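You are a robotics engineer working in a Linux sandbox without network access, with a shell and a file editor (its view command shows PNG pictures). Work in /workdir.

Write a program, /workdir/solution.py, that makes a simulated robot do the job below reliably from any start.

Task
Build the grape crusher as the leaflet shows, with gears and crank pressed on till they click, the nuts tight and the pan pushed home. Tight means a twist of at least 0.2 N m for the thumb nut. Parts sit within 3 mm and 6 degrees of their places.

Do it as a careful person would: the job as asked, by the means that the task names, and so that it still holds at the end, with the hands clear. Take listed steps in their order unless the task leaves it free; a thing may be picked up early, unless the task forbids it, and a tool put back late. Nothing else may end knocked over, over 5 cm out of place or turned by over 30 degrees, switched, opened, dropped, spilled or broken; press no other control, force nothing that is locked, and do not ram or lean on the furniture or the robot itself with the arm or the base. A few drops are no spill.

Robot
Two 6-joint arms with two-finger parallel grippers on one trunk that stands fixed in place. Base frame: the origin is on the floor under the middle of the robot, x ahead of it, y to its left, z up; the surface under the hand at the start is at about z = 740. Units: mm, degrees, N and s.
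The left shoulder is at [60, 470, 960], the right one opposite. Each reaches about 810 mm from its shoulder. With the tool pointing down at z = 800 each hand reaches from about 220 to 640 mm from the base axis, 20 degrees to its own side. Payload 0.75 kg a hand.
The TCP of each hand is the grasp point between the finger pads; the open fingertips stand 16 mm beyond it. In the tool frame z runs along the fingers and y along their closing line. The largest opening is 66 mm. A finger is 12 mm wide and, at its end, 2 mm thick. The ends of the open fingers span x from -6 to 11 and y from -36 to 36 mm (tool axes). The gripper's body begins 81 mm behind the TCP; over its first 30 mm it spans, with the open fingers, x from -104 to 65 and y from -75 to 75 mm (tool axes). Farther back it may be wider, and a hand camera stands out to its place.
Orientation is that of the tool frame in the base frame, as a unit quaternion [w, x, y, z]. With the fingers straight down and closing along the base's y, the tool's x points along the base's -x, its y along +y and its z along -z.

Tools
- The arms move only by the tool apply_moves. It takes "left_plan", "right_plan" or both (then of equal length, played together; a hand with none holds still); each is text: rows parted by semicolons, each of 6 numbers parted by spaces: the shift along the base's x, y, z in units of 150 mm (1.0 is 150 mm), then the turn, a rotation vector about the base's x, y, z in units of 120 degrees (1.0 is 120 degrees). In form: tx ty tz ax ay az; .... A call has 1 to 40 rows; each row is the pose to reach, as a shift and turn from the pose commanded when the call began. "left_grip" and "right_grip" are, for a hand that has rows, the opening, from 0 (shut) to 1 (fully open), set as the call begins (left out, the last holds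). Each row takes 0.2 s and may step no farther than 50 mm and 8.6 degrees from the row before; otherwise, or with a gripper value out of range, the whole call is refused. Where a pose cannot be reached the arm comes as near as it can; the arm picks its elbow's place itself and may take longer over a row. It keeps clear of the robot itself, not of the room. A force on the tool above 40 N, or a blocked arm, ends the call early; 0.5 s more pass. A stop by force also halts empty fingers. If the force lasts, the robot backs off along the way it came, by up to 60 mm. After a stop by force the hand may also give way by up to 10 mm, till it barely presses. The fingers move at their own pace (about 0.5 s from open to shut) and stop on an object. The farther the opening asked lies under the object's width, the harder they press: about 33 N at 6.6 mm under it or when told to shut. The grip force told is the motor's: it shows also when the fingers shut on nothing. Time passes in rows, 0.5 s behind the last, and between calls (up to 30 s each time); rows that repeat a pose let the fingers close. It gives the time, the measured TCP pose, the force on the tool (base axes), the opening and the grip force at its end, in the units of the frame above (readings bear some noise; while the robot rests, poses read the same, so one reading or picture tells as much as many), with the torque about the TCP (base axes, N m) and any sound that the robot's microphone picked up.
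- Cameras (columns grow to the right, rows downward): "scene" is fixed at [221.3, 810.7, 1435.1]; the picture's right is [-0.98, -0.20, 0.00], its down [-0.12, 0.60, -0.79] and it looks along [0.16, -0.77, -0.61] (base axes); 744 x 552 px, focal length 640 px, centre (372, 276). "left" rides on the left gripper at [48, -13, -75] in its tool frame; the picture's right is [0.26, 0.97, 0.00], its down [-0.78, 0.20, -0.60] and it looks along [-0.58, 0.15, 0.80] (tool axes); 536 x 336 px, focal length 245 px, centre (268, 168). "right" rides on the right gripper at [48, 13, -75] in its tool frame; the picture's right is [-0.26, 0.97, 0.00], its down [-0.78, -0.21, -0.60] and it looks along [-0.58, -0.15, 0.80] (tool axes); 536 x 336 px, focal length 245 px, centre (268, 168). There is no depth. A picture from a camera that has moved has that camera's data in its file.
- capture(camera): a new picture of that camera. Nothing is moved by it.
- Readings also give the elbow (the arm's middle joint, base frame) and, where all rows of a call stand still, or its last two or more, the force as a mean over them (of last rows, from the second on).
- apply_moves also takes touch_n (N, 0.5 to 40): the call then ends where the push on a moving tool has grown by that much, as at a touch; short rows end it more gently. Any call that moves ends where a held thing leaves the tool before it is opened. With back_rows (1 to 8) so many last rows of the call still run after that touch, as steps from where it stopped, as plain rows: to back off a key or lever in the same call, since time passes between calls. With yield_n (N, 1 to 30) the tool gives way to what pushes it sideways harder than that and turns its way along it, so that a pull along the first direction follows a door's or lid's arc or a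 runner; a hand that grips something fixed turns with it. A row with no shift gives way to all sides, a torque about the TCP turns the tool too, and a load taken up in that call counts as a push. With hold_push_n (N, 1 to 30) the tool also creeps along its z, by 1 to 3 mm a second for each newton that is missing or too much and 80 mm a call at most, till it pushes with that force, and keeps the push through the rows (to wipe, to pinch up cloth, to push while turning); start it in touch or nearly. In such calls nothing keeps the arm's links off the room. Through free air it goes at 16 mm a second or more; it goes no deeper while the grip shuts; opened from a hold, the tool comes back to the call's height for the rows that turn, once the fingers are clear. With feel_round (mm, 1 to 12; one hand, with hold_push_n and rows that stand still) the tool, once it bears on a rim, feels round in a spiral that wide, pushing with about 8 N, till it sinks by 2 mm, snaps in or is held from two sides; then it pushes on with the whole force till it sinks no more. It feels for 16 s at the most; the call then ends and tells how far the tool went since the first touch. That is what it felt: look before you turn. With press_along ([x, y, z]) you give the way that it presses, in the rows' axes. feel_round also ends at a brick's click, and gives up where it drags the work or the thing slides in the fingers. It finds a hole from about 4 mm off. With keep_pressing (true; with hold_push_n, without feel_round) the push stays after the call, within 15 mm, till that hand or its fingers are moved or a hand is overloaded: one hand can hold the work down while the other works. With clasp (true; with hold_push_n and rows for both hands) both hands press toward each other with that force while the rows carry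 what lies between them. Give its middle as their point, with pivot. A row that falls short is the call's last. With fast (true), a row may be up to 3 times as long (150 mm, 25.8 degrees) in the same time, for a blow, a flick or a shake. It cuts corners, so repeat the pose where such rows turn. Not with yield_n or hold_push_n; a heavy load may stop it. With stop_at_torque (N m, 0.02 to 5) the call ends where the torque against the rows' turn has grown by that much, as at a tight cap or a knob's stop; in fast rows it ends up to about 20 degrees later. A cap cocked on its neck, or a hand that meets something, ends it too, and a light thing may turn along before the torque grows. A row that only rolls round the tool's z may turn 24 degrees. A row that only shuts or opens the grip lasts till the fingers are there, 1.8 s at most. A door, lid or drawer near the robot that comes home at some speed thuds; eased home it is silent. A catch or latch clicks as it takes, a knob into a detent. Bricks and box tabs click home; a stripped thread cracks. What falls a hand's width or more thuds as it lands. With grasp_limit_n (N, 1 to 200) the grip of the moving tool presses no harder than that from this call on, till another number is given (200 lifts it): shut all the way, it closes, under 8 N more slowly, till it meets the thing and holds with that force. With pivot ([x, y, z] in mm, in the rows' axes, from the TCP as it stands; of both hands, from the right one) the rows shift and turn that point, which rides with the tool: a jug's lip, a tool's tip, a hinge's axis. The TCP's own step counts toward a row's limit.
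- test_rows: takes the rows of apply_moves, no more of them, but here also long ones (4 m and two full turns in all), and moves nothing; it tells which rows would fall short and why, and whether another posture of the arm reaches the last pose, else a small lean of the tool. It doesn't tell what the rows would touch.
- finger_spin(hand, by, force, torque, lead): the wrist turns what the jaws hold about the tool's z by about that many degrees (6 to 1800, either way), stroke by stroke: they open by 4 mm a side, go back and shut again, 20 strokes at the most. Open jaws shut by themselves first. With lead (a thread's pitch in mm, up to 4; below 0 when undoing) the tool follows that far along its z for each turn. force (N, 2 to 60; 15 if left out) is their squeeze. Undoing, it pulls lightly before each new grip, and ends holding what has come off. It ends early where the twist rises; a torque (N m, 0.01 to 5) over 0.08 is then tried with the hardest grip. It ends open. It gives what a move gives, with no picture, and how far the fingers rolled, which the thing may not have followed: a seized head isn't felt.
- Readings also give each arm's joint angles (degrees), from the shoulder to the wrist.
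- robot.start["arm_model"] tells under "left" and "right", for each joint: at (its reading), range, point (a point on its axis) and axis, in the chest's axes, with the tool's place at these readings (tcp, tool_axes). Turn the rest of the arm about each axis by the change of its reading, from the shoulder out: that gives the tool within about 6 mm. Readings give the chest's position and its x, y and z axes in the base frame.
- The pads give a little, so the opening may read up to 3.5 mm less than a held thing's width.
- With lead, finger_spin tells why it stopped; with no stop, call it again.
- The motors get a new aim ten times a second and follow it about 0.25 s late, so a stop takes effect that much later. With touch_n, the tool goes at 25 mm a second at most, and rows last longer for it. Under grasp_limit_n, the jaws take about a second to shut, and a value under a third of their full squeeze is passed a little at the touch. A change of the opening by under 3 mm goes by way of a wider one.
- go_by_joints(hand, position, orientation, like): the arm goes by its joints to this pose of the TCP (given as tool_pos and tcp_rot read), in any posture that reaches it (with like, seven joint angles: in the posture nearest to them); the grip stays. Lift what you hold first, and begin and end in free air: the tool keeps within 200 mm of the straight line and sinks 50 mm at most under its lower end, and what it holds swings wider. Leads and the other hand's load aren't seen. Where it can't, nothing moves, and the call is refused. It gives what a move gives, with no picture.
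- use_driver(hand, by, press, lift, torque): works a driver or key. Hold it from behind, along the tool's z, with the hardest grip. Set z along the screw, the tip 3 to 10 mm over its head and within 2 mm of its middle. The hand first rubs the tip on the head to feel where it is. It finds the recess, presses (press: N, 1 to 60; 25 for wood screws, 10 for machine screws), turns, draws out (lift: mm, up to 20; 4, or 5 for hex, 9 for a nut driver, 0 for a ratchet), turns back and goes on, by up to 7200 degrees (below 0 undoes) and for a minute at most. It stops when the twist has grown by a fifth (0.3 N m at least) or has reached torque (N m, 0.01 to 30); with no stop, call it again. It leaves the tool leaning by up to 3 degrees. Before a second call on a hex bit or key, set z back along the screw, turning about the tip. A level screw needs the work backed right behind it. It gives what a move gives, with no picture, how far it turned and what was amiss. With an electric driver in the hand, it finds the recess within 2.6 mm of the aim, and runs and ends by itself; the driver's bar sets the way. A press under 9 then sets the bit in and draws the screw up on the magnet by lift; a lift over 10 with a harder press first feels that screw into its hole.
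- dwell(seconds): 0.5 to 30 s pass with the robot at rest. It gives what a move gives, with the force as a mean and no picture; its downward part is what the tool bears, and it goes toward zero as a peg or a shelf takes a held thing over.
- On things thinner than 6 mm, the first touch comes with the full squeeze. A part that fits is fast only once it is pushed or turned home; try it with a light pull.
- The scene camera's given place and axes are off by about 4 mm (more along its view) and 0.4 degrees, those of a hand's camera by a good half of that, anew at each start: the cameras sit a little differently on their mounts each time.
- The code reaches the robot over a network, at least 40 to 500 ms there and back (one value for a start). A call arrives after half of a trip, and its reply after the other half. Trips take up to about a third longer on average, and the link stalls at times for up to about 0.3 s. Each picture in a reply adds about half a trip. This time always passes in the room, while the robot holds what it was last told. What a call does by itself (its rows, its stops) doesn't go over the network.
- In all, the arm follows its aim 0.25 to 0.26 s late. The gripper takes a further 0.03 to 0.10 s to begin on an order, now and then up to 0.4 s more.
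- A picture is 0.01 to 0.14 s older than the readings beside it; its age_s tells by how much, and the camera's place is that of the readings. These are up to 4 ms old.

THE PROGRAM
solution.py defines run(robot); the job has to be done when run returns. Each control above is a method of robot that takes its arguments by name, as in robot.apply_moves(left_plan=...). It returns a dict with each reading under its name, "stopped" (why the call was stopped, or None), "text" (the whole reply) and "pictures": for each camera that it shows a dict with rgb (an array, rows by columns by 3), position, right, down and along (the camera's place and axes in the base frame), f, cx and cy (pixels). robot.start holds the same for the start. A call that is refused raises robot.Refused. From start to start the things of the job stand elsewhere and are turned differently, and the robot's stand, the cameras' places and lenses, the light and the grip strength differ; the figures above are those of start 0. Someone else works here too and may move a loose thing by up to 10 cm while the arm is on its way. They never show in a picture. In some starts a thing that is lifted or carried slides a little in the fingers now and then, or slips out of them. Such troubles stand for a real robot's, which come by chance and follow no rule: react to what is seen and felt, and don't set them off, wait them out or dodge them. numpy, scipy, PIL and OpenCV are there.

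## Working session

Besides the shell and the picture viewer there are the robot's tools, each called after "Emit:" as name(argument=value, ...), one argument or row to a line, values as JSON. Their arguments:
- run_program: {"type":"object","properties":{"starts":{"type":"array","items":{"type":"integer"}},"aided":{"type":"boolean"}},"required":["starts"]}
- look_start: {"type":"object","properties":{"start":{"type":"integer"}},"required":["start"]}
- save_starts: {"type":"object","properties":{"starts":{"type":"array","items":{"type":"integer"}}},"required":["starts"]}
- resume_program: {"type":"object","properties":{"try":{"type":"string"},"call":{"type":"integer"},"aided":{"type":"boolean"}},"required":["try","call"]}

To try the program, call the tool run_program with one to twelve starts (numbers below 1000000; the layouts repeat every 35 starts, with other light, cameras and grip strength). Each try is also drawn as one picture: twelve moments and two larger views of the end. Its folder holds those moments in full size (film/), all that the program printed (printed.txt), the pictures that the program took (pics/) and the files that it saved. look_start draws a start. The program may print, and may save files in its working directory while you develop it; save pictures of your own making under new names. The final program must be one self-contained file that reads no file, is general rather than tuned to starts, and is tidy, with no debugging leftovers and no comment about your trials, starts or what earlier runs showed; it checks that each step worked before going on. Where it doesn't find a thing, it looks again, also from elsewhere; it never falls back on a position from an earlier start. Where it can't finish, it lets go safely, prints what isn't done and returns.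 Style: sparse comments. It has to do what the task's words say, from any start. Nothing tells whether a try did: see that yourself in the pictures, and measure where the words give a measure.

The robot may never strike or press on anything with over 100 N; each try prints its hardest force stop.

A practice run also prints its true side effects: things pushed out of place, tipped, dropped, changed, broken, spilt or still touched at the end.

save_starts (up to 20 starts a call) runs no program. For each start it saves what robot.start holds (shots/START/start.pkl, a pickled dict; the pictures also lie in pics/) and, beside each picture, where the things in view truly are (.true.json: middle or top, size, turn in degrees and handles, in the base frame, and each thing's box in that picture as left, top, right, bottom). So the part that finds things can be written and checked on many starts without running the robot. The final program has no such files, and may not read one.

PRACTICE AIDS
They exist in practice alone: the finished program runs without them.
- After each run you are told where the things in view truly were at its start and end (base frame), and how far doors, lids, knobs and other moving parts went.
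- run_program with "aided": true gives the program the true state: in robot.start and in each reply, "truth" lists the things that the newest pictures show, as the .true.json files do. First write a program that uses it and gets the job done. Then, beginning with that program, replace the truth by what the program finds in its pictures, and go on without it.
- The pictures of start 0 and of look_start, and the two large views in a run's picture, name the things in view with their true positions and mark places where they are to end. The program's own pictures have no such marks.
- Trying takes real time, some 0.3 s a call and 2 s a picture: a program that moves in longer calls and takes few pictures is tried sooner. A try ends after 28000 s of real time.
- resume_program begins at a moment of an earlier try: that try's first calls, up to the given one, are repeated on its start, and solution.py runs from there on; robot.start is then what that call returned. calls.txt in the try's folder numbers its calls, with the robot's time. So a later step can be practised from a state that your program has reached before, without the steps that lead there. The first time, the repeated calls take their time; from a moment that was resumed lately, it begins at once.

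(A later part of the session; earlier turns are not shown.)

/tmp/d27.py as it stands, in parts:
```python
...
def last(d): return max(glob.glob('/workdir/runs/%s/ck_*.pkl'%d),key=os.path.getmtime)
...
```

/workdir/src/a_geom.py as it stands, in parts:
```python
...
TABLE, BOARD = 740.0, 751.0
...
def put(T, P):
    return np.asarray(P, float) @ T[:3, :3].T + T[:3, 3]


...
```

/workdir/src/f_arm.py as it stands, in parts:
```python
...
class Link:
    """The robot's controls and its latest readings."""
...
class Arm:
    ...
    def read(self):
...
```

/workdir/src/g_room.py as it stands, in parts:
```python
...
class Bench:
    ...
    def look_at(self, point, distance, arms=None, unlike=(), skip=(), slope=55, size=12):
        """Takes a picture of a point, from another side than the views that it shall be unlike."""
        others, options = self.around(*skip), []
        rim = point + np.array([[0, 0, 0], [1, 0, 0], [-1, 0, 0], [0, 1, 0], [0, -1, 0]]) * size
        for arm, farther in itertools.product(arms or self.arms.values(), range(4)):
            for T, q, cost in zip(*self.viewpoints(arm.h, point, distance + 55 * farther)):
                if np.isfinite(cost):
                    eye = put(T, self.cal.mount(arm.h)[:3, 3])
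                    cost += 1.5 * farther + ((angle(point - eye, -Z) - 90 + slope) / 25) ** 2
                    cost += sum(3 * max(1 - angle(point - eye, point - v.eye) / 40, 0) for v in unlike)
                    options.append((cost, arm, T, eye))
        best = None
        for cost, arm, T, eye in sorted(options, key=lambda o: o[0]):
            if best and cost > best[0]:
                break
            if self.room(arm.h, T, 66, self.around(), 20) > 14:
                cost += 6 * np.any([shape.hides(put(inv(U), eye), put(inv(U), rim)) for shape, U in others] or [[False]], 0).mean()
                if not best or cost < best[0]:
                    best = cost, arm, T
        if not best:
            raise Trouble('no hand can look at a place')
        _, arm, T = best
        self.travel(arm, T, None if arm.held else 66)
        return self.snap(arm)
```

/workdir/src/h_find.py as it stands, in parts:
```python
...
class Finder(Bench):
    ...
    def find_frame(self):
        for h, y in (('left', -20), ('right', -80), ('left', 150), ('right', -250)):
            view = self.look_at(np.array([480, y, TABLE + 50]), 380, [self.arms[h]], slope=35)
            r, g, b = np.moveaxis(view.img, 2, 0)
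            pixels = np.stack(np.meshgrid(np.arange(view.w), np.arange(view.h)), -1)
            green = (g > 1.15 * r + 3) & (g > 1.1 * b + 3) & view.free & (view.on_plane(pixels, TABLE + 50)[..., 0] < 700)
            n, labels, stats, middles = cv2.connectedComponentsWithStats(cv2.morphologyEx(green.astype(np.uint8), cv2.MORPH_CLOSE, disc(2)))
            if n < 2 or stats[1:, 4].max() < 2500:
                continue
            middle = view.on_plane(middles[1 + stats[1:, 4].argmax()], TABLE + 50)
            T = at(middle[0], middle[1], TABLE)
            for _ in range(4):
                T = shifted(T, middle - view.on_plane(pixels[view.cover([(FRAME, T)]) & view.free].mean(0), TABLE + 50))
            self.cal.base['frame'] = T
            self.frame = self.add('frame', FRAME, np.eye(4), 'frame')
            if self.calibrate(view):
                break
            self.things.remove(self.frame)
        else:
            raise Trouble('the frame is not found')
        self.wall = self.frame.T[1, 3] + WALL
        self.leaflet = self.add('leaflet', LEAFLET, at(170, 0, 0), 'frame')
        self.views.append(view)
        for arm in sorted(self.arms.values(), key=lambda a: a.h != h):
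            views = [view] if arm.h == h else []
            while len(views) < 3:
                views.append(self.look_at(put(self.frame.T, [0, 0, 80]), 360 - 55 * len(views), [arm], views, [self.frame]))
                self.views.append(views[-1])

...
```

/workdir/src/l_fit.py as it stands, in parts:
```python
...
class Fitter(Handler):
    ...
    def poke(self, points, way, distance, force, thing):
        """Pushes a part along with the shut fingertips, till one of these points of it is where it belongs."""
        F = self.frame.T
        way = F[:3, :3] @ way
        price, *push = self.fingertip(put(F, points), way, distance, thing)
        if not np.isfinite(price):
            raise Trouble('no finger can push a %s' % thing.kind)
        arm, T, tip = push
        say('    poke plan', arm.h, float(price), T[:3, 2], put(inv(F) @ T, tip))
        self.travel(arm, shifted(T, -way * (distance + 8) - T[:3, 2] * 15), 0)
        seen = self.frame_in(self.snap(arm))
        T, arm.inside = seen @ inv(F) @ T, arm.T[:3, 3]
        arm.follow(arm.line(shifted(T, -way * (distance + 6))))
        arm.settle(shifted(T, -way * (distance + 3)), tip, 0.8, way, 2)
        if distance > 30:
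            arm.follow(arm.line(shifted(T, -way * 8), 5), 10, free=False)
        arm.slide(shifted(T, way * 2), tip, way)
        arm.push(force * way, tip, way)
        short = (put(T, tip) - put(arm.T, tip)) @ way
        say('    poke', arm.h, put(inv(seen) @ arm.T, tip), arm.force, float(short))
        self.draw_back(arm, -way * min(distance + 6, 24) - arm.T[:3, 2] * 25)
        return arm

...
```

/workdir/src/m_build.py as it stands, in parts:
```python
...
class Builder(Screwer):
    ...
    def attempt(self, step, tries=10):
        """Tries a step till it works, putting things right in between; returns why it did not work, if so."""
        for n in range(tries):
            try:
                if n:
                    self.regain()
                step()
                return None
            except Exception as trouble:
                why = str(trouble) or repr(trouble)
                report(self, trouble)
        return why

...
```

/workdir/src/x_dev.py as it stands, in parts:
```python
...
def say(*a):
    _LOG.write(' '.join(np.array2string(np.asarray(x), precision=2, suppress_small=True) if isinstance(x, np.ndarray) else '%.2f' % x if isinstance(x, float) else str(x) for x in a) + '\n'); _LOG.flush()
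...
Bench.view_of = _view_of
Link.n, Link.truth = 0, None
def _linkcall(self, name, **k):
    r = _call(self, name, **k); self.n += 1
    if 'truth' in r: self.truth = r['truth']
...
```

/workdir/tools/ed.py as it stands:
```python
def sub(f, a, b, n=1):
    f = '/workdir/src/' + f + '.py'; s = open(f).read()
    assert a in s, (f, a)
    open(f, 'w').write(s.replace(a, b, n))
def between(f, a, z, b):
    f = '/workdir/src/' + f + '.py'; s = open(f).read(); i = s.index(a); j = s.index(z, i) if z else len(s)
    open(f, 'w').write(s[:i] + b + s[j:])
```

```bash
cd /workdir; for s in 64 134 169 204 97 167 202; do echo "#### $s"; grep -E "inspect|best_plan|drag|scraped|nudge|TROUBLE|CRASH|STOP|checkpoint" runs/044_start$s/log.txt | sed -n '/checkpoint stock/,$p' | cut -c1-150; done
```

```text
#### 64
== checkpoint stock call 41 t 70.20
  inspect ('block',) [625.69 -16.05 748.43] -> block [626.05 -16.94 747.68] [-0.01 -0.02  1.  ] 0.61 0.84 clue 1.00 
  best_plan block loose [626.05 -16.94 747.68] inf [] 
    drag [17.22 41.57  0.  ] 6 left [ 0.51 -0.75 -0.42] [ 0.48 -0.71 -0.52] at [-11.5  -0.    0. ] 72.10 1.53 [ 36.12  69.07  52.36 104.13  19.89 -91.
    scraped [  0.94   1.28  -0.4   -5.29   3.88 -14.83] [ 1.1 -0.4 -2.5] [-0.6  -0.01 -0.03]
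  inspect ('block',) [635.78   8.   747.65] -> block [631.48 -13.48 747.25] [ 0.   -0.02  1.  ] 0.64 0.84 clue 1.00 
  best_plan block loose [631.48 -13.48 747.25] inf [] 
    drag [17.22 41.57  0.  ] 0 left [ 0.48 -0.71 -0.52] [ 0.48 -0.71 -0.52] at [-11.5   0.    0. ] 72.58 0.83 [ 36.37  69.21  47.77  71.26  18.89 -94.
    scraped [ 0.54  0.72 -0.27 -5.82 -2.96 -9.32] [ 4.9 -5.2 -3.3] [-1.11  0.28  0.33]
  inspect ('block',) [640.71  11.75 747.57] -> block [632.52 -14.04 747.5 ] [ 0.   -0.01  1.  ] 0.60 0.80 clue 1.00 
  best_plan block loose [632.52 -14.04 747.5 ] inf [] 
    drag [17.22 41.57  0.  ] 0 left [ 0.48 -0.71 -0.52] [ 0.48 -0.71 -0.52] at [-11.5   0.    0. ] 73.08 1.11 [ 36.36  69.52  47.07  70.13  19.03 -93.
    scraped [ 0.14  0.86 -0.72 -7.5  -4.6  -8.64] [ 4.1 -5.1 -1. ] [-0.94  0.66  0.11]
  inspect ('block',) [641.91  11.57 747.61] -> block [633.17 -13.89 747.28] [-0.   -0.01  1.  ] 0.64 0.82 clue 1.00 
  best_plan block loose [633.17 -13.89 747.28] inf [] 
    drag [ 0. 45.  0.] 0 left [ 0.51 -0.65 -0.56] [ 0.51 -0.65 -0.56] at [-5.66  5.66  0.  ] 72.94 2.69 [ 37.15  69.19  46.05  51.63  16.83 -96.73] [ 
    scraped [-0.26  0.19 -0.73 -3.45 -4.72  0.47] [ 4.7 -4.1  0.3] [0.11 0.33 0.57]
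  inspect ('block',) [633.28  13.44 747.86] -> block [628.37  27.03 747.72] [ 0.01 -0.01  1.  ] 0.65 0.82 clue 1.00 
  best_plan block loose [628.37  27.03 747.72] 15.94 [('start:l/w18/l42/tw12', 'table:l/w18/l42'), ('table:r/w18/l36', 'goal:r/w18/l36')] 
  best_plan block held [628.58  26.78 748.01] 8.72 [('start:l/w18/l44', 'table:l/w18/l44'), ('table:r/w18/l36', 'goal:r/w18/l36')] 
  best_plan block loose [370.78 -40.06 747.73] 2.98 [('start:r/w18/l35', 'goal:r/w18/l36')] 
  best_plan block held [371.38 -40.73 748.  ] 1.74 [('start:r/w18/l33', 'goal:r/w18/l33')] 
== checkpoint block1 call 145 t 318.60
#### 134
== checkpoint stock call 42 t 76.80
  inspect ('block',) [627.24 -20.   748.25] -> block [626.93 -20.3  747.6 ] [-0.01 -0.02  1.  ] 0.56 0.78 clue 1.00 
  best_plan block loose [626.93 -20.3  747.6 ] inf [] 
    drag [17.22 41.57  0.  ] 6 left [ 0.51 -0.75 -0.42] [ 0.48 -0.71 -0.52] at [-11.5  -0.    0. ] 72.96 1.63 [ 36.21  69.53  51.57 104.    19.74 -91.
    scraped [  0.69   0.78  -0.39  -5.27   1.76 -13.88] [-0.7  0.  -2.9] [-0.76  0.07 -0.87]
  inspect ('block',) [636.5    4.72 746.73] -> block [635.12 -17.26 747.59] [-0.   -0.02  1.  ] 0.62 0.79 clue 1.00 
  best_plan block loose [635.12 -17.26 747.59] inf [] 
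    drag [ 0. 45.  0.] 0 left [ 0.51 -0.65 -0.56] [ 0.51 -0.65 -0.56] at [-8.13  8.13  0.  ] 75.10 4.62 [ 37.11  68.88  46.83  53.23  16.69 -98.48] [ 
    scraped [  1.06   1.26  -0.22  -5.31   2.9  -14.77] [ 4.7 -2.8 -4.3] [-1.15  0.47 -0.14]
  inspect ('block',) [633.97  10.21 747.45] -> block [635.23 -18.06 747.35] [-0.   -0.02  1.  ] 0.56 0.74 clue 1.00 
  best_plan block loose [635.23 -18.06 747.35] inf [] 
    drag [ 0. 45.  0.] 0 left [ 0.51 -0.65 -0.56] [ 0.51 -0.65 -0.56] at [-8.13  8.13  0.  ] 75.67 3.83 [ 37.16  69.06  46.47  52.57  16.74 -97.77] [ 
    scraped [ 0.29  0.33 -0.51 -3.67 -4.7   0.95] [ 4.6 -4.4  0.1] [0.23 1.07 0.39]
  inspect ('block',) [635.45  10.01 747.74] -> block [627.82  23.19 747.33] [ 0.   -0.01  1.  ] 0.62 0.78 clue 1.00 
  best_plan block loose [627.82  23.19 747.33] 16.77 [('start:l/w18/l42/tw12', 'table:l/w18/l42'), ('table:r/w18/l36', 'goal:r/w18/l36')] 
  best_plan block held [628.33  23.01 748.31] 8.81 [('start:l/w18/l43', 'table:l/w18/l44'), ('table:r/w18/l36', 'goal:r/w18/l36')] 
  best_plan block loose [371.36 -44.85 747.8 ] 2.79 [('start:r/w18/l35', 'goal:r/w18/l36')] 
  best_plan block held [372.25 -46.71 748.38] 1.77 [('start:r/w18/l31', 'goal:r/w18/l31')] 
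== checkpoint block1 call 116 t 273.70
#### 169
== checkpoint stock call 39 t 76.00
  inspect ('block',) [625.17 -17.97 747.49] -> block [625.56 -18.2  747.1 ] [-0.01 -0.01  1.  ] 0.66 0.85 clue 1.00 
  best_plan block loose [625.56 -18.2  747.1 ] inf [] 
    drag [17.22 41.57  0.  ] 6 left [ 0.51 -0.75 -0.42] [ 0.48 -0.71 -0.52] at [-11.5   0.    0. ] 72.85 1.28 [ 36.22  69.5   51.8  104.34  19.85 -91.
    scraped [ 0.02 -0.33 -0.77 -5.64 -6.54 -0.25] [-0.4 -1.3  1. ] [-0.01  0.66  0.1 ]
  inspect ('block',) [635.88   7.41 747.2 ] -> block [634.63  19.68 747.83] [ 0.01 -0.01  1.  ] 0.65 0.83 clue 1.00 
  best_plan block loose [634.63  19.68 747.83] 21.07 [('start:l/w18/l46/tw33', 'table:l/w18/l45'), ('table:r/w18/l36', 'goal:r/w18/l36')] 
  best_plan block held [633.35  19.33 747.71] 11.27 [('start:l/w18/l46', 'table:l/w18/l46'), ('table:r/w18/l36', 'goal:r/w18/l36')] 
  best_plan block loose [369.76 -40.63 747.87] 2.88 [('start:r/w18/l35', 'goal:r/w18/l36')] 
TROUBLE block1 a block has moved
  inspect ('block',) [419.51  39.46 747.85] -> block [419.35  38.3  746.79] [ 0.01 -0.    1.  ] 0.65 0.83 clue 1.00 
  best_plan block loose [419.35  38.3  746.79] 4.67 [('start:r/w18/l36', 'goal:r/w18/l36')] 
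  best_plan block held [420.97  37.66 749.56] 1.36 [('start:r/w18/l35', 'goal:r/w18/l36')] 
== checkpoint block1 call 99 t 232.90
#### 204
== checkpoint stock call 49 t 115.40
  inspect ('block',) [626.3  -18.17 747.31] -> block [626.13 -17.51 748.14] [-0.01 -0.02  1.  ] 0.54 0.80 clue 1.00 
  best_plan block loose [626.13 -17.51 748.14] inf [] 
    drag [17.22 41.57  0.  ] 6 left [ 0.51 -0.75 -0.42] [ 0.48 -0.71 -0.52] at [-11.5   0.    0. ] 72.48 1.56 [ 36.17  69.25  52.14 104.45  19.96 -91.
    scraped [  0.72   0.99  -0.53  -4.86   2.76 -11.06] [ 0.5 -0.4 -3.5] [ 0.02  0.12 -0.65]
  inspect ('block',) [636.48   7.56 747.48] -> block [633.84 -14.78 747.81] [-0.   -0.01  1.  ] 0.58 0.82 clue 1.00 
  best_plan block loose [633.84 -14.78 747.81] inf [] 
    drag [-17.22  41.57   0.  ] 0 left [ 0.53 -0.68 -0.52] [ 0.53 -0.68 -0.52] at [-5.66  5.66  0.  ] 74.50 2.26 [  37.02   69.15   48.29   70.85   14
    scraped [ 0.29 -0.15 -0.42 -1.6  -1.12  1.29] [ 4.4 -4.5  1.1] [-0.03  0.49 -0.07]
  inspect ('block',) [623.48  10.66 747.74] -> block [614.89  26.17 747.84] [ 0.02 -0.01  1.  ] 0.61 0.78 clue 1.00 
  best_plan block loose [614.89  26.17 747.84] 16.93 [('start:l/w18/l42/tw24', 'table:l/w18/l42'), ('table:r/w18/l36', 'goal:r/w18/l36')] 
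  best_plan block held [614.82  26.08 748.2 ] 9.03 [('start:l/w18/l42', 'table:l/w18/l42'), ('table:r/w18/l36', 'goal:r/w18/l36')] 
  best_plan block loose [370.16 -42.67 747.79] 2.90 [('start:r/w18/l35', 'goal:r/w18/l36')] 
  best_plan block held [370.74 -43.57 748.3 ] 1.94 [('start:r/w18/l33', 'goal:r/w18/l33')] 
== checkpoint block1 call 119 t 266.10
#### 97
== checkpoint stock call 60 t 159.60
  inspect ('block',) [631.54  60.85 746.81] -> block [631.48  61.5  746.6 ] [-0.01  0.02  1.  ] 0.60 0.85 clue 1.00 
  best_plan block loose [631.48  61.5  746.6 ] inf [] 
    drag [17.22 41.57  0.  ] 0 left [ 0.26 -0.64 -0.72] [ 0.26 -0.64 -0.72] at [3.18 3.18 0.  ] 65.80 0.59 [26.54 68.79 40.55 44.02 43.67 91.71] [22.1
    scraped [  0.94   1.23  -0.39  -6.43   3.61 -13.41] [ 4.3 -1.9 -1.6] [-0. -0.  0.]
  inspect ('block',) [641.82  86.44 746.6 ] -> block [637.84  70.48 747.04] [-0. -0.  1.] 0.64 0.83 clue 1.00 
  best_plan block loose [637.84  70.48 747.04] inf [] 
    drag [ 0. 45.  0.] 12 left [ 0.35 -0.6  -0.72] [ 0.26 -0.46 -0.85] at [8. 0. 0.] 62.88 3.99 [27.19 66.88 44.47 41.05 36.88 87.43] [25.17 67.01 38.
    scraped [  0.97   1.17  -0.22  -5.27   3.28 -14.89] [-6.5  2.7  1.1] [ 0.4  -0.3   0.12]
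  inspect ('block',) [638.23  97.18 747.16] -> block [641.18  81.48 747.31] [-0. -0.  1.] 0.63 0.83 clue 1.00 
  best_plan block loose [641.18  81.48 747.31] inf [] 
    drag [ 0. 45.  0.] 12 left [ 0.35 -0.6  -0.72] [ 0.26 -0.46 -0.85] at [8. 0. 0.] 61.53 8.00 [26.08 66.21 45.83 42.33 37.03 85.37] [24.06 66.35 39.
    scraped [ 0.15  0.6  -0.33 -6.04 -3.35 -7.99] [-5.6  0.2  4.2] [-0.25  0.47 -0.15]
  inspect ('block',) [640.92 108.95 747.16] -> block [642.11 118.63 746.73] [-0.01 -0.01  1.  ] 0.61 0.80 clue 1.00 
  best_plan block loose [642.11 118.63 746.73] 19.96 [('start:l/w27/l36/tw12', 'table:l/w27/l36'), ('table:l/w27/l42', 'goal:l/w27/l42')] (5.2s cpu-wa
  best_plan block held [641.95 119.23 747.51] 12.89 [('start:l/w27/l38', 'goal:l/w27/l38')] 
== checkpoint block1 call 141 t 372.40
#### 167
== checkpoint stock call 51 t 120.20
  inspect ('block',) [629.51  61.24 748.29] -> block [629.99  61.56 747.51] [-0.01  0.    1.  ] 0.65 0.84 clue 1.00 
  best_plan block loose [629.99  61.56 747.51] inf [] 
    drag [ 0. 45.  0.] 0 left [ 0.32 -0.66 -0.68] [ 0.32 -0.66 -0.68] at [11.5  0.   0. ] 65.93 1.61 [26.82 68.07 43.58 48.11 38.04 78.64] [22.74 62.6
    scraped [ 0.09 -0.08 -0.54 -3.62 -3.04 -1.79] [ 6.5 -3.7 -1. ] [ 0.   -0.02  0.  ]
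  inspect ('block',) [629.99  88.54 747.52] -> block [623.29  98.56 747.64] [-0.01 -0.    1.  ] 0.64 0.81 clue 1.00 
  best_plan block loose [623.29  98.56 747.64] 23.00 [('start:l/w27/l48', 'table:l/w27/l48'), ('table:l/w27/l42', 'goal:l/w27/l42')] (6.7s cpu-wall)
  best_plan block held [622.47  99.46 747.81] 11.23 [('start:l/w27/l48', 'goal:l/w27/l47')] (3.5s cpu-wall)
== checkpoint block1 call 103 t 252.70
#### 202
== checkpoint stock call 58 t 143.50
  inspect ('block',) [630.43  61.11 747.25] -> block [630.71  61.12 746.31] [-0.01  0.01  1.  ] 0.64 0.82 clue 1.00 
  best_plan block loose [630.71  61.12 746.31] inf [] 
    drag [17.22 41.57  0.  ] 0 left [ 0.26 -0.64 -0.72] [ 0.26 -0.64 -0.72] at [3.18 3.18 0.  ] 65.62 0.70 [26.57 68.64 40.89 44.03 43.54 91.93] [22.1
    scraped [  0.9    1.07   0.22  -4.98   2.15 -12.91] [ 4.9 -3.3 -1.8] [-0.19  0.27 -0.1 ]
  inspect ('block',) [640.86  86.33 746.21] -> block [637.32  70.46 747.65] [-0.   -0.01  1.  ] 0.67 0.85 clue 1.00 
  best_plan block loose [637.32  70.46 747.65] inf [] 
    drag [ 0. 45.  0.] 12 left [ 0.35 -0.6  -0.72] [ 0.26 -0.46 -0.85] at [8. 0. 0.] 62.84 3.79 [27.18 66.77 44.51 40.86 37.   87.9 ] [25.16 66.92 38.
    scraped [  1.1    1.34  -0.29  -5.9    3.71 -15.75] [-6.2  1.5  1.4] [-0.12  0.4  -0.08]
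  inspect ('block',) [637.2   97.86 747.57] -> block [641.51  90.04 747.69] [-0. -0.  1.] 0.62 0.82 clue 1.00 
  best_plan block loose [641.51  90.04 747.69] 22.75 [('start:l/w27/l48/tw12', 'table:l/w27/l48'), ('table:l/w27/l42', 'goal:l/w27/l42')] (6.4s cpu-wa
  best_plan block held [640.78  90.21 747.9 ] 13.39 [('start:l/w27/l49', 'goal:l/w27/l48')] 
TROUBLE block1 a block does not go in
  best_plan block held [640.78  90.21 747.9 ] 17.18 [('start:l/w27/l73', 'table:l/w27/l18'), ('table:l/w27/l30', 'goal:l/w27/l59')] (6.2s cpu-wall)
  inspect ('block',) [410.22 162.46 749.  ] -> block [408.2  154.16 748.31] [ 1. -0.  0.] 0.64 0.81 clue 1.00 
  best_plan block loose [408.2  154.16 748.31] 12.17 [('start:l/w27/l29', 'goal:l/w27/l59')] (5.7s cpu-wall)
  best_plan block held [408.39 153.48 748.35] 8.56 [('start:l/w27/l29', 'goal:l/w27/l61')] 
== checkpoint block1 call 191 t 402.30
```

```bash
cd /workdir; grep -n "#" src/[a-n]_*.py | grep -v "# -----" | cut -c1-200; sed -n 1,33p src/a_geom.py; grep -nE "say\(|truth\(|report\(" src/[a-n]_*.py | cut -c1-90; python -c "import pyflakes" 
```

```text
src/c_kin.py:8:STIFFNESS = np.array([1.15, 3.5, 2.8, 1.1, 1.2, 0.38])  # N m a degree
src/g_room.py:16:WALL, EDGE = -645.0, -250.0  # the room's wall and the table's near edge, from the frame
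"""Builds the grape crusher with two arms, guided by edge models of its parts in the hand cameras."""
import itertools
import math
from functools import lru_cache, partial

import cv2
import numpy as np
from scipy.spatial import ConvexHull
from scipy.spatial.transform import Rotation

TABLE, BOARD = 740.0, 751.0
X, Y, Z = np.eye(3)


class Trouble(Exception):
    """A step did not work."""


# ---------------------------------------------------------------- geometry (mm, degrees)

def unit(v):
    v = np.asarray(v, float)
    return v / np.maximum(np.linalg.norm(v, axis=-1, keepdims=True), 1e-12)


def norm(v):
    return float(np.linalg.norm(v))


def angle(a, b):
    return math.degrees(math.acos(np.clip(unit(a) @ unit(b), -1, 1)))


src/k_hand.py:87:            say('    off peg', float(out), float(fit.support), put(fit.T,
src/k_hand.py:116:        say('    pass', float(fit.support), int(fit.size), gap(fit.T, pa
src/k_hand.py:236:        say('    scraped', gap(arm.T, end), arm.force, (thing.T - before
src/k_hand.py:255:            say('    nudge', way, distance, arm.h, T[:3, 2])
src/k_hand.py:272:                say('    drag', by, upright, arm.h, T[:3, 2], path[-1][:
src/l_fit.py:55:            say('    peck from', gap(inv(F) @ arm.T @ arm.hold, local), 'a
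src/l_fit.py:61:                say('    rub from', float(left), 'to', -rest, arm.force, t
src/l_fit.py:68:            say('    peck to', miss, 'left', float(left), 'seen', off, arm
src/l_fit.py:86:        say('    found', thing.kind, float(fit.support), int(fit.size), ga
src/l_fit.py:115:        say('    poke plan', arm.h, float(price), T[:3, 2], put(inv(F) @ 
src/l_fit.py:126:        say('    poke', arm.h, put(inv(seen) @ arm.T, tip), arm.force, fl
src/m_build.py:44:        say('    stroke', arm.h, azimuths[0], azimuths[-1], tilt, roll)
src/m_build.py:81:            say('    turn', int(turned), float(place[2]), 'w', arm.width
src/m_build.py:90:        say('    screwed', float(turned))
src/m_build.py:181:                say('    slide', turn, float(left), arm.force, truth(se
src/m_build.py:187:                    say('    push', force, gap(inv(F) @ arm.T @ arm.hol
src/m_build.py:253:                report(self, trouble)Traceback (most recent call last):
  File "<string>", line 1, in <module>
    import pyflakes
ModuleNotFoundError: No module named 'pyflakes'
```

```bash
cd /workdir; python - <<'E'
exec(open('/workdir/tools/ed.py').read())
sub('m_build','''                why = str(trouble) or repr(trouble)
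''','''                why = str(trouble) or repr(trouble)
                print('Trouble: %s.' % why)
''')
E
cat > final.sh <<'E'
#!/bin/bash
cd /workdir; cat src/[a-n]_*.py | grep -vE '^\s*(say|report)\(' > ${1:-solution.py}; python tools/unused.py ${1:-solution.py}
E
chmod +x final.sh; cat > tools/unused.py <<'E'
import ast,sys,re,builtins
src=open(sys.argv[1]).read(); tree=ast.parse(src)
words=re.findall(r'[A-Za-z_]\w*',src)
from collections import Counter
c=Counter(words)
for n in ast.walk(tree):
    if isinstance(n,(ast.FunctionDef,ast.ClassDef)) and c[n.name]==1 and not n.name.startswith('__'): print('unused def',n.name)
for n in tree.body:
    if isinstance(n,ast.Assign):
        for t in ast.walk(n.targets[0]):
            if isinstance(t,ast.Name) and c[t.id]==1: print('unused global',t.id)
loads={n.attr for n in ast.walk(tree) if isinstance(n,ast.Attribute) and isinstance(n.ctx,ast.Load)}
for a in {n.attr for n in ast.walk(tree) if isinstance(n,ast.Attribute) and isinstance(n.ctx,ast.Store)}-loads: print('unused attr',a)
glob={n.name for n in ast.walk(tree) if isinstance(n,(ast.FunctionDef,ast.ClassDef))}|{n.id for n in ast.walk(tree) if isinstance(n,ast.Name) and isinstance(n.ctx,ast.Store)}|{a.arg for a in ast.walk(tree) if isinstance(a,ast.arg)}|{(a.asname or a.name) for n in ast.walk(tree) if isinstance(n,(ast.Import,ast.ImportFrom)) for a in n.names}|set(dir(builtins))|{h.name for h in ast.walk(tree) if isinstance(h,ast.ExceptHandler)}
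for n in ast.walk(tree):
    if isinstance(n,ast.Name) and n.id not in glob: print('undefined',n.id,n.lineno)
for f in ast.walk(tree):
    if isinstance(f,ast.FunctionDef):
        st={n.id for n in ast.walk(f) if isinstance(n,ast.Name) and isinstance(n.ctx,ast.Store)}|{a.arg for a in f.args.args}
        ld={n.id for n in ast.walk(f) if isinstance(n,ast.Name) and isinstance(n.ctx,ast.Load)}
        for v in st-ld-{'_','self'}: print('unused local',f.name,v)
print(len(src.splitlines()),'lines; longest',max(map(len,src.splitlines())))
E
./final.sh /tmp/final.py
```

```text
unused def run
unused global BOARD
unused attr b
unused attr a
unused attr doubt
unused attr force
unused attr meant
unused attr t
unused local look_at q
unused local find_frame labels
unused local poke short
2523 lines; longest 181
```

```bash
cd /workdir; grep -nE "\.doubt|\.meant|\.force\b|self\.a,|self\.t\b|\.turned|turned" src/[a-n]_*.py | grep -v "say(" | cut -c1-170; cat src/a_geom.py | sed -n 95,205p
```

```text
src/a_geom.py:84:    """T turned by d[:3] about its own origin and shifted by d[3:], in base axes."""
src/a_geom.py:155:        self.a, self.b, self.t = a, b, t
src/d_view.py:213:        self.T, self.doubt = T, np.linalg.inv(self.info + loose)
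src/f_arm.py:41:        self.force, self.torque = np.array(r[h + '_force']), np.array(r[h + '_wrist_torque'])
src/f_arm.py:185:        self.meant = q
src/f_arm.py:191:            miss, turned = put(T, point) - put(self.T, point), n == 0 and norm(gap(T, self.T)[:3]) > askew
src/f_arm.py:192:            if norm(miss - 0.7 * along * (miss @ along)) < within and not turned:
src/f_arm.py:194:            if self.follow([self.joints(T)]) if turned else self.shift(put(T, point), point, along):
src/i_loose.py:37:    """How a part may be turned that leans on something; a bar rolls about its length."""
src/i_loose.py:72:        """The fit or the one turned end for end, whichever has the handle or the shaft's tip in sight; its clue tells how clearly."""
src/i_loose.py:74:        turned = Fit(shape, views, fit.T @ pose(rot(Z, 180)), spread(1, 1), others=others)
src/i_loose.py:75:        turned.kind, turned.merit = fit.kind, self.merit(fit.kind, turned)
src/i_loose.py:76:        clues = [[Sight(v, ENDS[fit.kind], T, others + [(shape, T)]) for v in views] for T in (fit.T, turned.T)]
src/i_loose.py:77:        clue = sum(sign * s.share * (s.terms(T, 1.4)[2] - 0.45) for sign, T, sights in zip((1, -1), (fit.T, turned.T), clues) for s in sights)
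src/i_loose.py:78:        fit = fit if clue > 0 else turned
src/m_build.py:45:        middle, place, turned, signs = len(azimuths) // 2, nut.local[:3, 3].copy(), 0, 0
src/m_build.py:84:            turned, unseen = turned + azimuths[0] - now + 7, unseen + azimuths[0] - now + 7

def spread(turn, shift, R=np.eye(3)):
    """A pose covariance from standard deviations about and along the axes of R."""
    B = np.kron(np.eye(2), R)
    return B @ np.diag(np.r_[np.ones(3) * turn, np.ones(3) * shift] ** 2) @ B.T


def box(x0, x1, y0, y1, z0, z1):
    return np.array([[x, y, z] for x in (x0, x1) for y in (y0, y1) for z in (z0, z1)], float)


def prism(outline, axis, a0, a1):
    return np.array([np.insert(np.array(q, float), axis, a) for q in outline for a in (a0, a1)])


def ring(axis, c, r, n=24):
    a = np.arange(n) * 2 * np.pi / n
    P = np.zeros((n, 3))
    P[:, (axis + 1) % 3], P[:, (axis + 2) % 3] = r * np.cos(a), r * np.sin(a)
    return P + c


def cyl(axis, c, r, a0, a1, n=24):
    e = np.eye(3)[axis]
    return np.vstack([ring(axis, c + a0 * e, r, n), ring(axis, c + a1 * e, r, n)])


class Shape:
    """A union of convex solids with sample points along its edges; marks are outlines drawn on a face."""

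    def __init__(self, solids, step, marks=()):
        self.solids = solids
        self.V = np.vstack(list(solids) + [m for m, _ in marks])
        planes, edges, base = [], [], 0
        for k, S in enumerate(solids):
            hull = ConvexHull(S)
            eq = hull.equations
            planes.append(eq[np.unique(np.round(eq, 4) + 0.0, axis=0, return_index=True)[1]])
            for i, tri in enumerate(hull.simplices):
                for j, o in enumerate(hull.neighbors[i]):
                    if o > i and eq[i, :3] @ eq[o, :3] < 0.9995:
                        a, b = np.delete(tri, j) + base
                        edges.append((a, b, eq[i, :3], eq[o, :3], k))
            base += len(S)
        for M, n in marks:
            edges += [(base + i, base + (i + 1) % len(M), n, n, -1) for i in range(len(M))]
            base += len(M)
        self.first = np.cumsum([0] + [len(p) for p in planes[:-1]])
        self.planes = np.vstack(planes)
        rows = []
        for a, b, n1, n2, k in edges:
            length = norm(self.V[a] - self.V[b])
            m = max(1, round(length / step))
            rows += [(a, b, (i + 0.5) / m, k, length / m, *n1, *n2) for i in range(m)]
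        rows = np.array(rows)
        a, b, t = rows[:, 0].astype(int), rows[:, 1].astype(int), rows[:, 2:3]
        P, n1, n2 = self.V[a] * (1 - t) + self.V[b] * t, rows[:, 5:8], rows[:, 8:11]
        cos = (n1 * n2).sum(1, keepdims=True)
        out = [self.depth(P + 0.1 * d) > 0 for d in (unit(n1 * cos - n2) + 0.3 * n1, unit(n2 * cos - n1) + 0.3 * n2, n1 + n2)]
        mark, convex, hollow = rows[:, 3] < 0, out[0] & out[1] & out[2], (out[0] ^ out[1]) & ~out[2]
        self.a, self.b, self.t = a, b, t
        self.P, self.T, self.n1, self.n2, self.length = P, unit(self.V[b] - self.V[a]), n1, n2, rows[:, 4]
        self.round, self.hollow = (cos[:, 0] > 0.85) & ~mark, hollow & ~mark
        self.keep(mark | convex | hollow)
        self.dots = np.vstack([self.V, self.P])
        self.low, self.high = self.V.min(0), self.V.max(0)
        self.mid = (self.low + self.high) / 2
        self.radius = np.linalg.norm(self.V - self.mid, axis=1).max()

    def keep(self, which):
        for name in ('a', 'b', 't', 'P', 'T', 'n1', 'n2', 'length', 'round', 'hollow'):
            setattr(self, name, getattr(self, name)[which])

    def depth(self, P):
        """Roughly the distance of each point from the shape, below zero inside."""
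        return np.maximum.reduceat(P @ self.planes[:, :3].T + self.planes[:, 3], self.first, axis=1).min(1)

    def hides(self, eye, P, grow=-0.05):
        d0 = self.planes[:, :3] @ eye + self.planes[:, 3] - grow
        rate = (P - eye) @ self.planes[:, :3].T
        rate[np.abs(rate) < 1e-9] = -1e-9
        t = -d0 / rate
        enter = np.maximum.reduceat(np.where(rate < 0, t, 0.0), self.first, axis=1)
        leave = np.minimum.reduceat(np.where(rate > 0, t, 1.0), self.first, axis=1)
        return (enter < leave).any(1)

    def seen(self, eye):
        """Indices of the edge samples in sight from eye, and which of them lie on an outline."""
        f1, f2 = (((eye - self.P) * n).sum(1) > 0 for n in (self.n1, self.n2))
        i = np.flatnonzero(np.where(self.round, f1 ^ f2, f1 | f2))
        i = i[~self.hides(eye, self.P[i])]
        return i, (f1 ^ f2)[i] & ~self.hollow[i]


def apart(a, A, b, B, enough):
    """Roughly the gap between two placed shapes, if it is less than enough."""
    C = inv(B) @ A
    middle = put(C, a.mid)
    if norm(middle - np.clip(middle, b.low, b.high)) > a.radius + enough:
        return enough
    for shape, P in ((b, put(C, a.dots)), (a, put(inv(C), b.dots))):
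        P = P[((P > shape.low - enough) & (P < shape.high + enough)).all(1)]
        if len(P):
            enough = min(enough, shape.depth(P).min())
    return enough


def apart_all(shape, T, others, enough):
    for other, U in others:
        enough = apart(shape, T, other, U, enough)
    return enough
```

```bash
cd /workdir; python - <<'E'
exec(open('/workdir/tools/ed.py').read())
sub('a_geom',"TABLE, BOARD = 740.0, 751.0","TABLE = 740.0")
sub('a_geom',"        self.a, self.b, self.t = a, b, t\n","")
sub('a_geom',"('a', 'b', 't', 'P', 'T',","('P', 'T',")
sub('f_arm',"        self.meant = q\n","")
sub('f_arm',"""        self.force, self.torque = np.array(r[h + '_force']), np.array(r[h + '_wrist_torque'])
        self.width = r[h + '_gripper_width']
""","""        self.torque, self.width = np.array(r[h + '_wrist_torque']), r[h + '_gripper_width']
""")
sub('g_room',"for T, q, cost in zip(*self.viewpoints","for T, _, cost in zip(*self.viewpoints")
sub('h_find',"n, labels, stats, middles","n, _, stats, middles")
sub('l_fit',"        short = (put(T, tip) - put(arm.T, tip)) @ way\n","")
sub('l_fit',"arm.force, float(short))","arm.force, float((put(T, tip) - put(arm.T, tip)) @ way))")
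sub('m_build',"middle, place, turned, signs = len(azimuths) // 2, nut.local[:3, 3].copy(), 0, 0","middle, place, signs = len(azimuths) // 2, nut.local[:3, 3].copy(), 0")
sub('m_build',"            turned, unseen = turned + azimuths[0] - now + 7, unseen + azimuths[0] - now + 7\n","            unseen += azimuths[0] - now + 7\n")
sub('m_build',"say('    turn', int(turned), ","say('    turn', ")
sub('m_build',"say('    screwed', float(turned))","say('    screwed')")
sub('x_dev',"Link.n, Link.truth = 0, None\n","Link.n, Link.truth = 0, None\nArm.force = property(lambda s: np.array(s.link.last[s.h + '_force']))\n")
E
sed -n 186,219p src/d_view.py; grep -n "loose\b" src/d_view.py src/e_calib.py
```

```text
    found = []
    for T in guesses:
        sights = [Sight(v, shape, T, o, near) for v, o in zip(views, before)]
        score = sum(s.scores(T, uv, blur) * s.share for s, uv in zip(sights, pixels)) / (sum(s.share for s in sights) + 0.1)
        found.append((score.max(), shifted(T, shifts[score.argmax()])))
    return [T for _, T in sorted(found, key=lambda f: -f[0])]


class Fit:
    """A shape's pose fitted to the edges in some views, from a guess with covariance doubt."""

    def __init__(self, shape, views, T, doubt, sigmas=(3, 2, 1.4, 1, 0.8, 0.8), others=(), near=False, prior=None, slack=spread(0.12, 0.3)):
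        prior = T if prior is None else prior
        loose, own = np.linalg.inv(doubt), slack
        offsets = np.zeros((len(views), 6))
        for n, sigma in enumerate(sigmas):
            if n % 3 == 0:
                sights = [Sight(v, shape, T, others, near) for v in views]
            terms = [s.terms(moved(T, d), sigma) for s, d in zip(sights, offsets)]
            soft = [np.linalg.inv(np.eye(6) + t[0] @ own) for t in terms]
            pulls = [t[1] + t[0] @ d for t, d in zip(terms, offsets)]
            self.info = sum(S @ t[0] for S, t in zip(soft, terms))
            pull = sum(S @ g for S, g in zip(soft, pulls))
            step = np.linalg.solve(self.info + loose, pull + loose @ gap(prior, T))
            offsets = np.array([own @ S @ (g - t[0] @ step) for S, g, t in zip(soft, pulls, terms)])
            self.pull = pull - self.info @ step
            T = moved(T, step)
        self.T, self.doubt = T, np.linalg.inv(self.info + loose)
        self.size = sum(t[3] for t in terms)
        self.support = sum(t[2] * t[3] for t in terms) / max(self.size, 1e-6)
        self.share = max(s.share for s in sights)
        self.sights = sights
        d = gap(T, prior)
        self.strain = d @ loose @ d
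src/d_view.py:199:        loose, own = np.linalg.inv(doubt), slack
src/d_view.py:209:            step = np.linalg.solve(self.info + loose, pull + loose @ gap(prior, T))
src/d_view.py:213:        self.T, self.doubt = T, np.linalg.inv(self.info + loose)
src/d_view.py:219:        self.strain = d @ loose @ d
```

```bash
cd /workdir && sed -n 200,220p src/d_view.py && cat final.sh && cat mk.sh && cat src/t8.py && wc -l src/*.py
```

```text
        offsets = np.zeros((len(views), 6))
        for n, sigma in enumerate(sigmas):
            if n % 3 == 0:
                sights = [Sight(v, shape, T, others, near) for v in views]
            terms = [s.terms(moved(T, d), sigma) for s, d in zip(sights, offsets)]
            soft = [np.linalg.inv(np.eye(6) + t[0] @ own) for t in terms]
            pulls = [t[1] + t[0] @ d for t, d in zip(terms, offsets)]
            self.info = sum(S @ t[0] for S, t in zip(soft, terms))
            pull = sum(S @ g for S, g in zip(soft, pulls))
            step = np.linalg.solve(self.info + loose, pull + loose @ gap(prior, T))
            offsets = np.array([own @ S @ (g - t[0] @ step) for S, g, t in zip(soft, pulls, terms)])
            self.pull = pull - self.info @ step
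            T = moved(T, step)
        self.T, self.doubt = T, np.linalg.inv(self.info + loose)
        self.size = sum(t[3] for t in terms)
        self.support = sum(t[2] * t[3] for t in terms) / max(self.size, 1e-6)
        self.share = max(s.share for s in sights)
        self.sights = sights
        d = gap(T, prior)
        self.strain = d @ loose @ d
#!/bin/bash
cd /workdir; cat src/[a-n]_*.py | grep -vE '^\s*(say|report)\(' > ${1:-solution.py}; python tools/unused.py ${1:-solution.py}
#!/bin/bash
cd /workdir; cat src/[a-n]_*.py src/x_dev.py src/$1.py > solution.py; python -c "import ast;ast.parse(open('solution.py').read())"

class TimeUp(BaseException): pass
def report(b, e):
    import traceback
    if isinstance(e, Trouble): say('TROUBLE', b.now, e)
    else: say('CRASH', b.now, traceback.format_exc())
    if b.link.last['time'] > b.limit: raise TimeUp
def run(robot):
    import resource
    b = Builder(robot)
    steps = [(n.replace('finding the parts', 'stock').replace(' roller', '').replace(' gear', '').replace(' ', ''), s) for n, s in b.steps()]
    names, first = [n for n, _ in steps], 0
    b.limit = globals().get('LIMIT', 1e9)
    if 'STATE' in globals() and robot.start['time'] > 1:
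        import base64; restore(b, pickle.loads(base64.b64decode(STATE))); first = names.index(AFTER) + 1; b.limit = globals().get('LIMIT2', 1e9)
    if globals().get('NO_SCREW'): b.screw = lambda nut: None
    only = 'nut%d' % (1 + int(abs(robot.start['left_tool_pos'][0]) * 10) % 4)
    try:
        for name, step in steps[first:]:
            if name in globals().get('SKIP', ()) or globals().get('ONE_NUT') and name.startswith('nut') and name != only: continue
            b.now = name
            if name == 'block1' and globals().get('HARD_FIRST'): b.pick = lambda kind, goals: min((t for t in b.things if t.kind == 'block'), key=lambda t: norm(t.T[:3, 3] - put(b.frame.T, [100, 70, 8])) - 999 * (t.state == 'held' or t.anchor == 'frame'))
            if b.attempt(step, globals().get('TRIES', 8)): say('GAVE UP', name); break
            checkpoint(b, name)
            if name == globals().get('UNTIL') or b.link.last['time'] > b.limit: return
        b.now = 'withdraw'; b.attempt(b.withdraw, 3)
    except TimeUp: say('TIME UP')
    finally: say('RSS', resource.getrusage(resource.RUSAGE_SELF).ru_maxrss // 1024, 'cpu', float(_time.process_time()))
   204 src/a_geom.py
   102 src/b_models.py
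    77 src/c_kin.py
   219 src/d_view.py
    20 src/e1.py
    22 src/e2.py
   139 src/e_calib.py
   234 src/f_arm.py
   228 src/g_room.py
   156 src/h_find.py
   186 src/i_loose.py
   250 src/j_plan.py
   322 src/k_hand.py
   141 src/l_fit.py
   278 src/m_build.py
    28 src/t1.py
    30 src/t10.py
    36 src/t11.py
    19 src/t12.py
    22 src/t2.py
    28 src/t3.py
     6 src/t4.py
    30 src/t5.py
    21 src/t6.py
    16 src/t7.py
    28 src/t8.py
    28 src/t9.py
   165 src/v_core.py
   135 src/x_base.py
   101 src/x_dev.py
  3271 total
```

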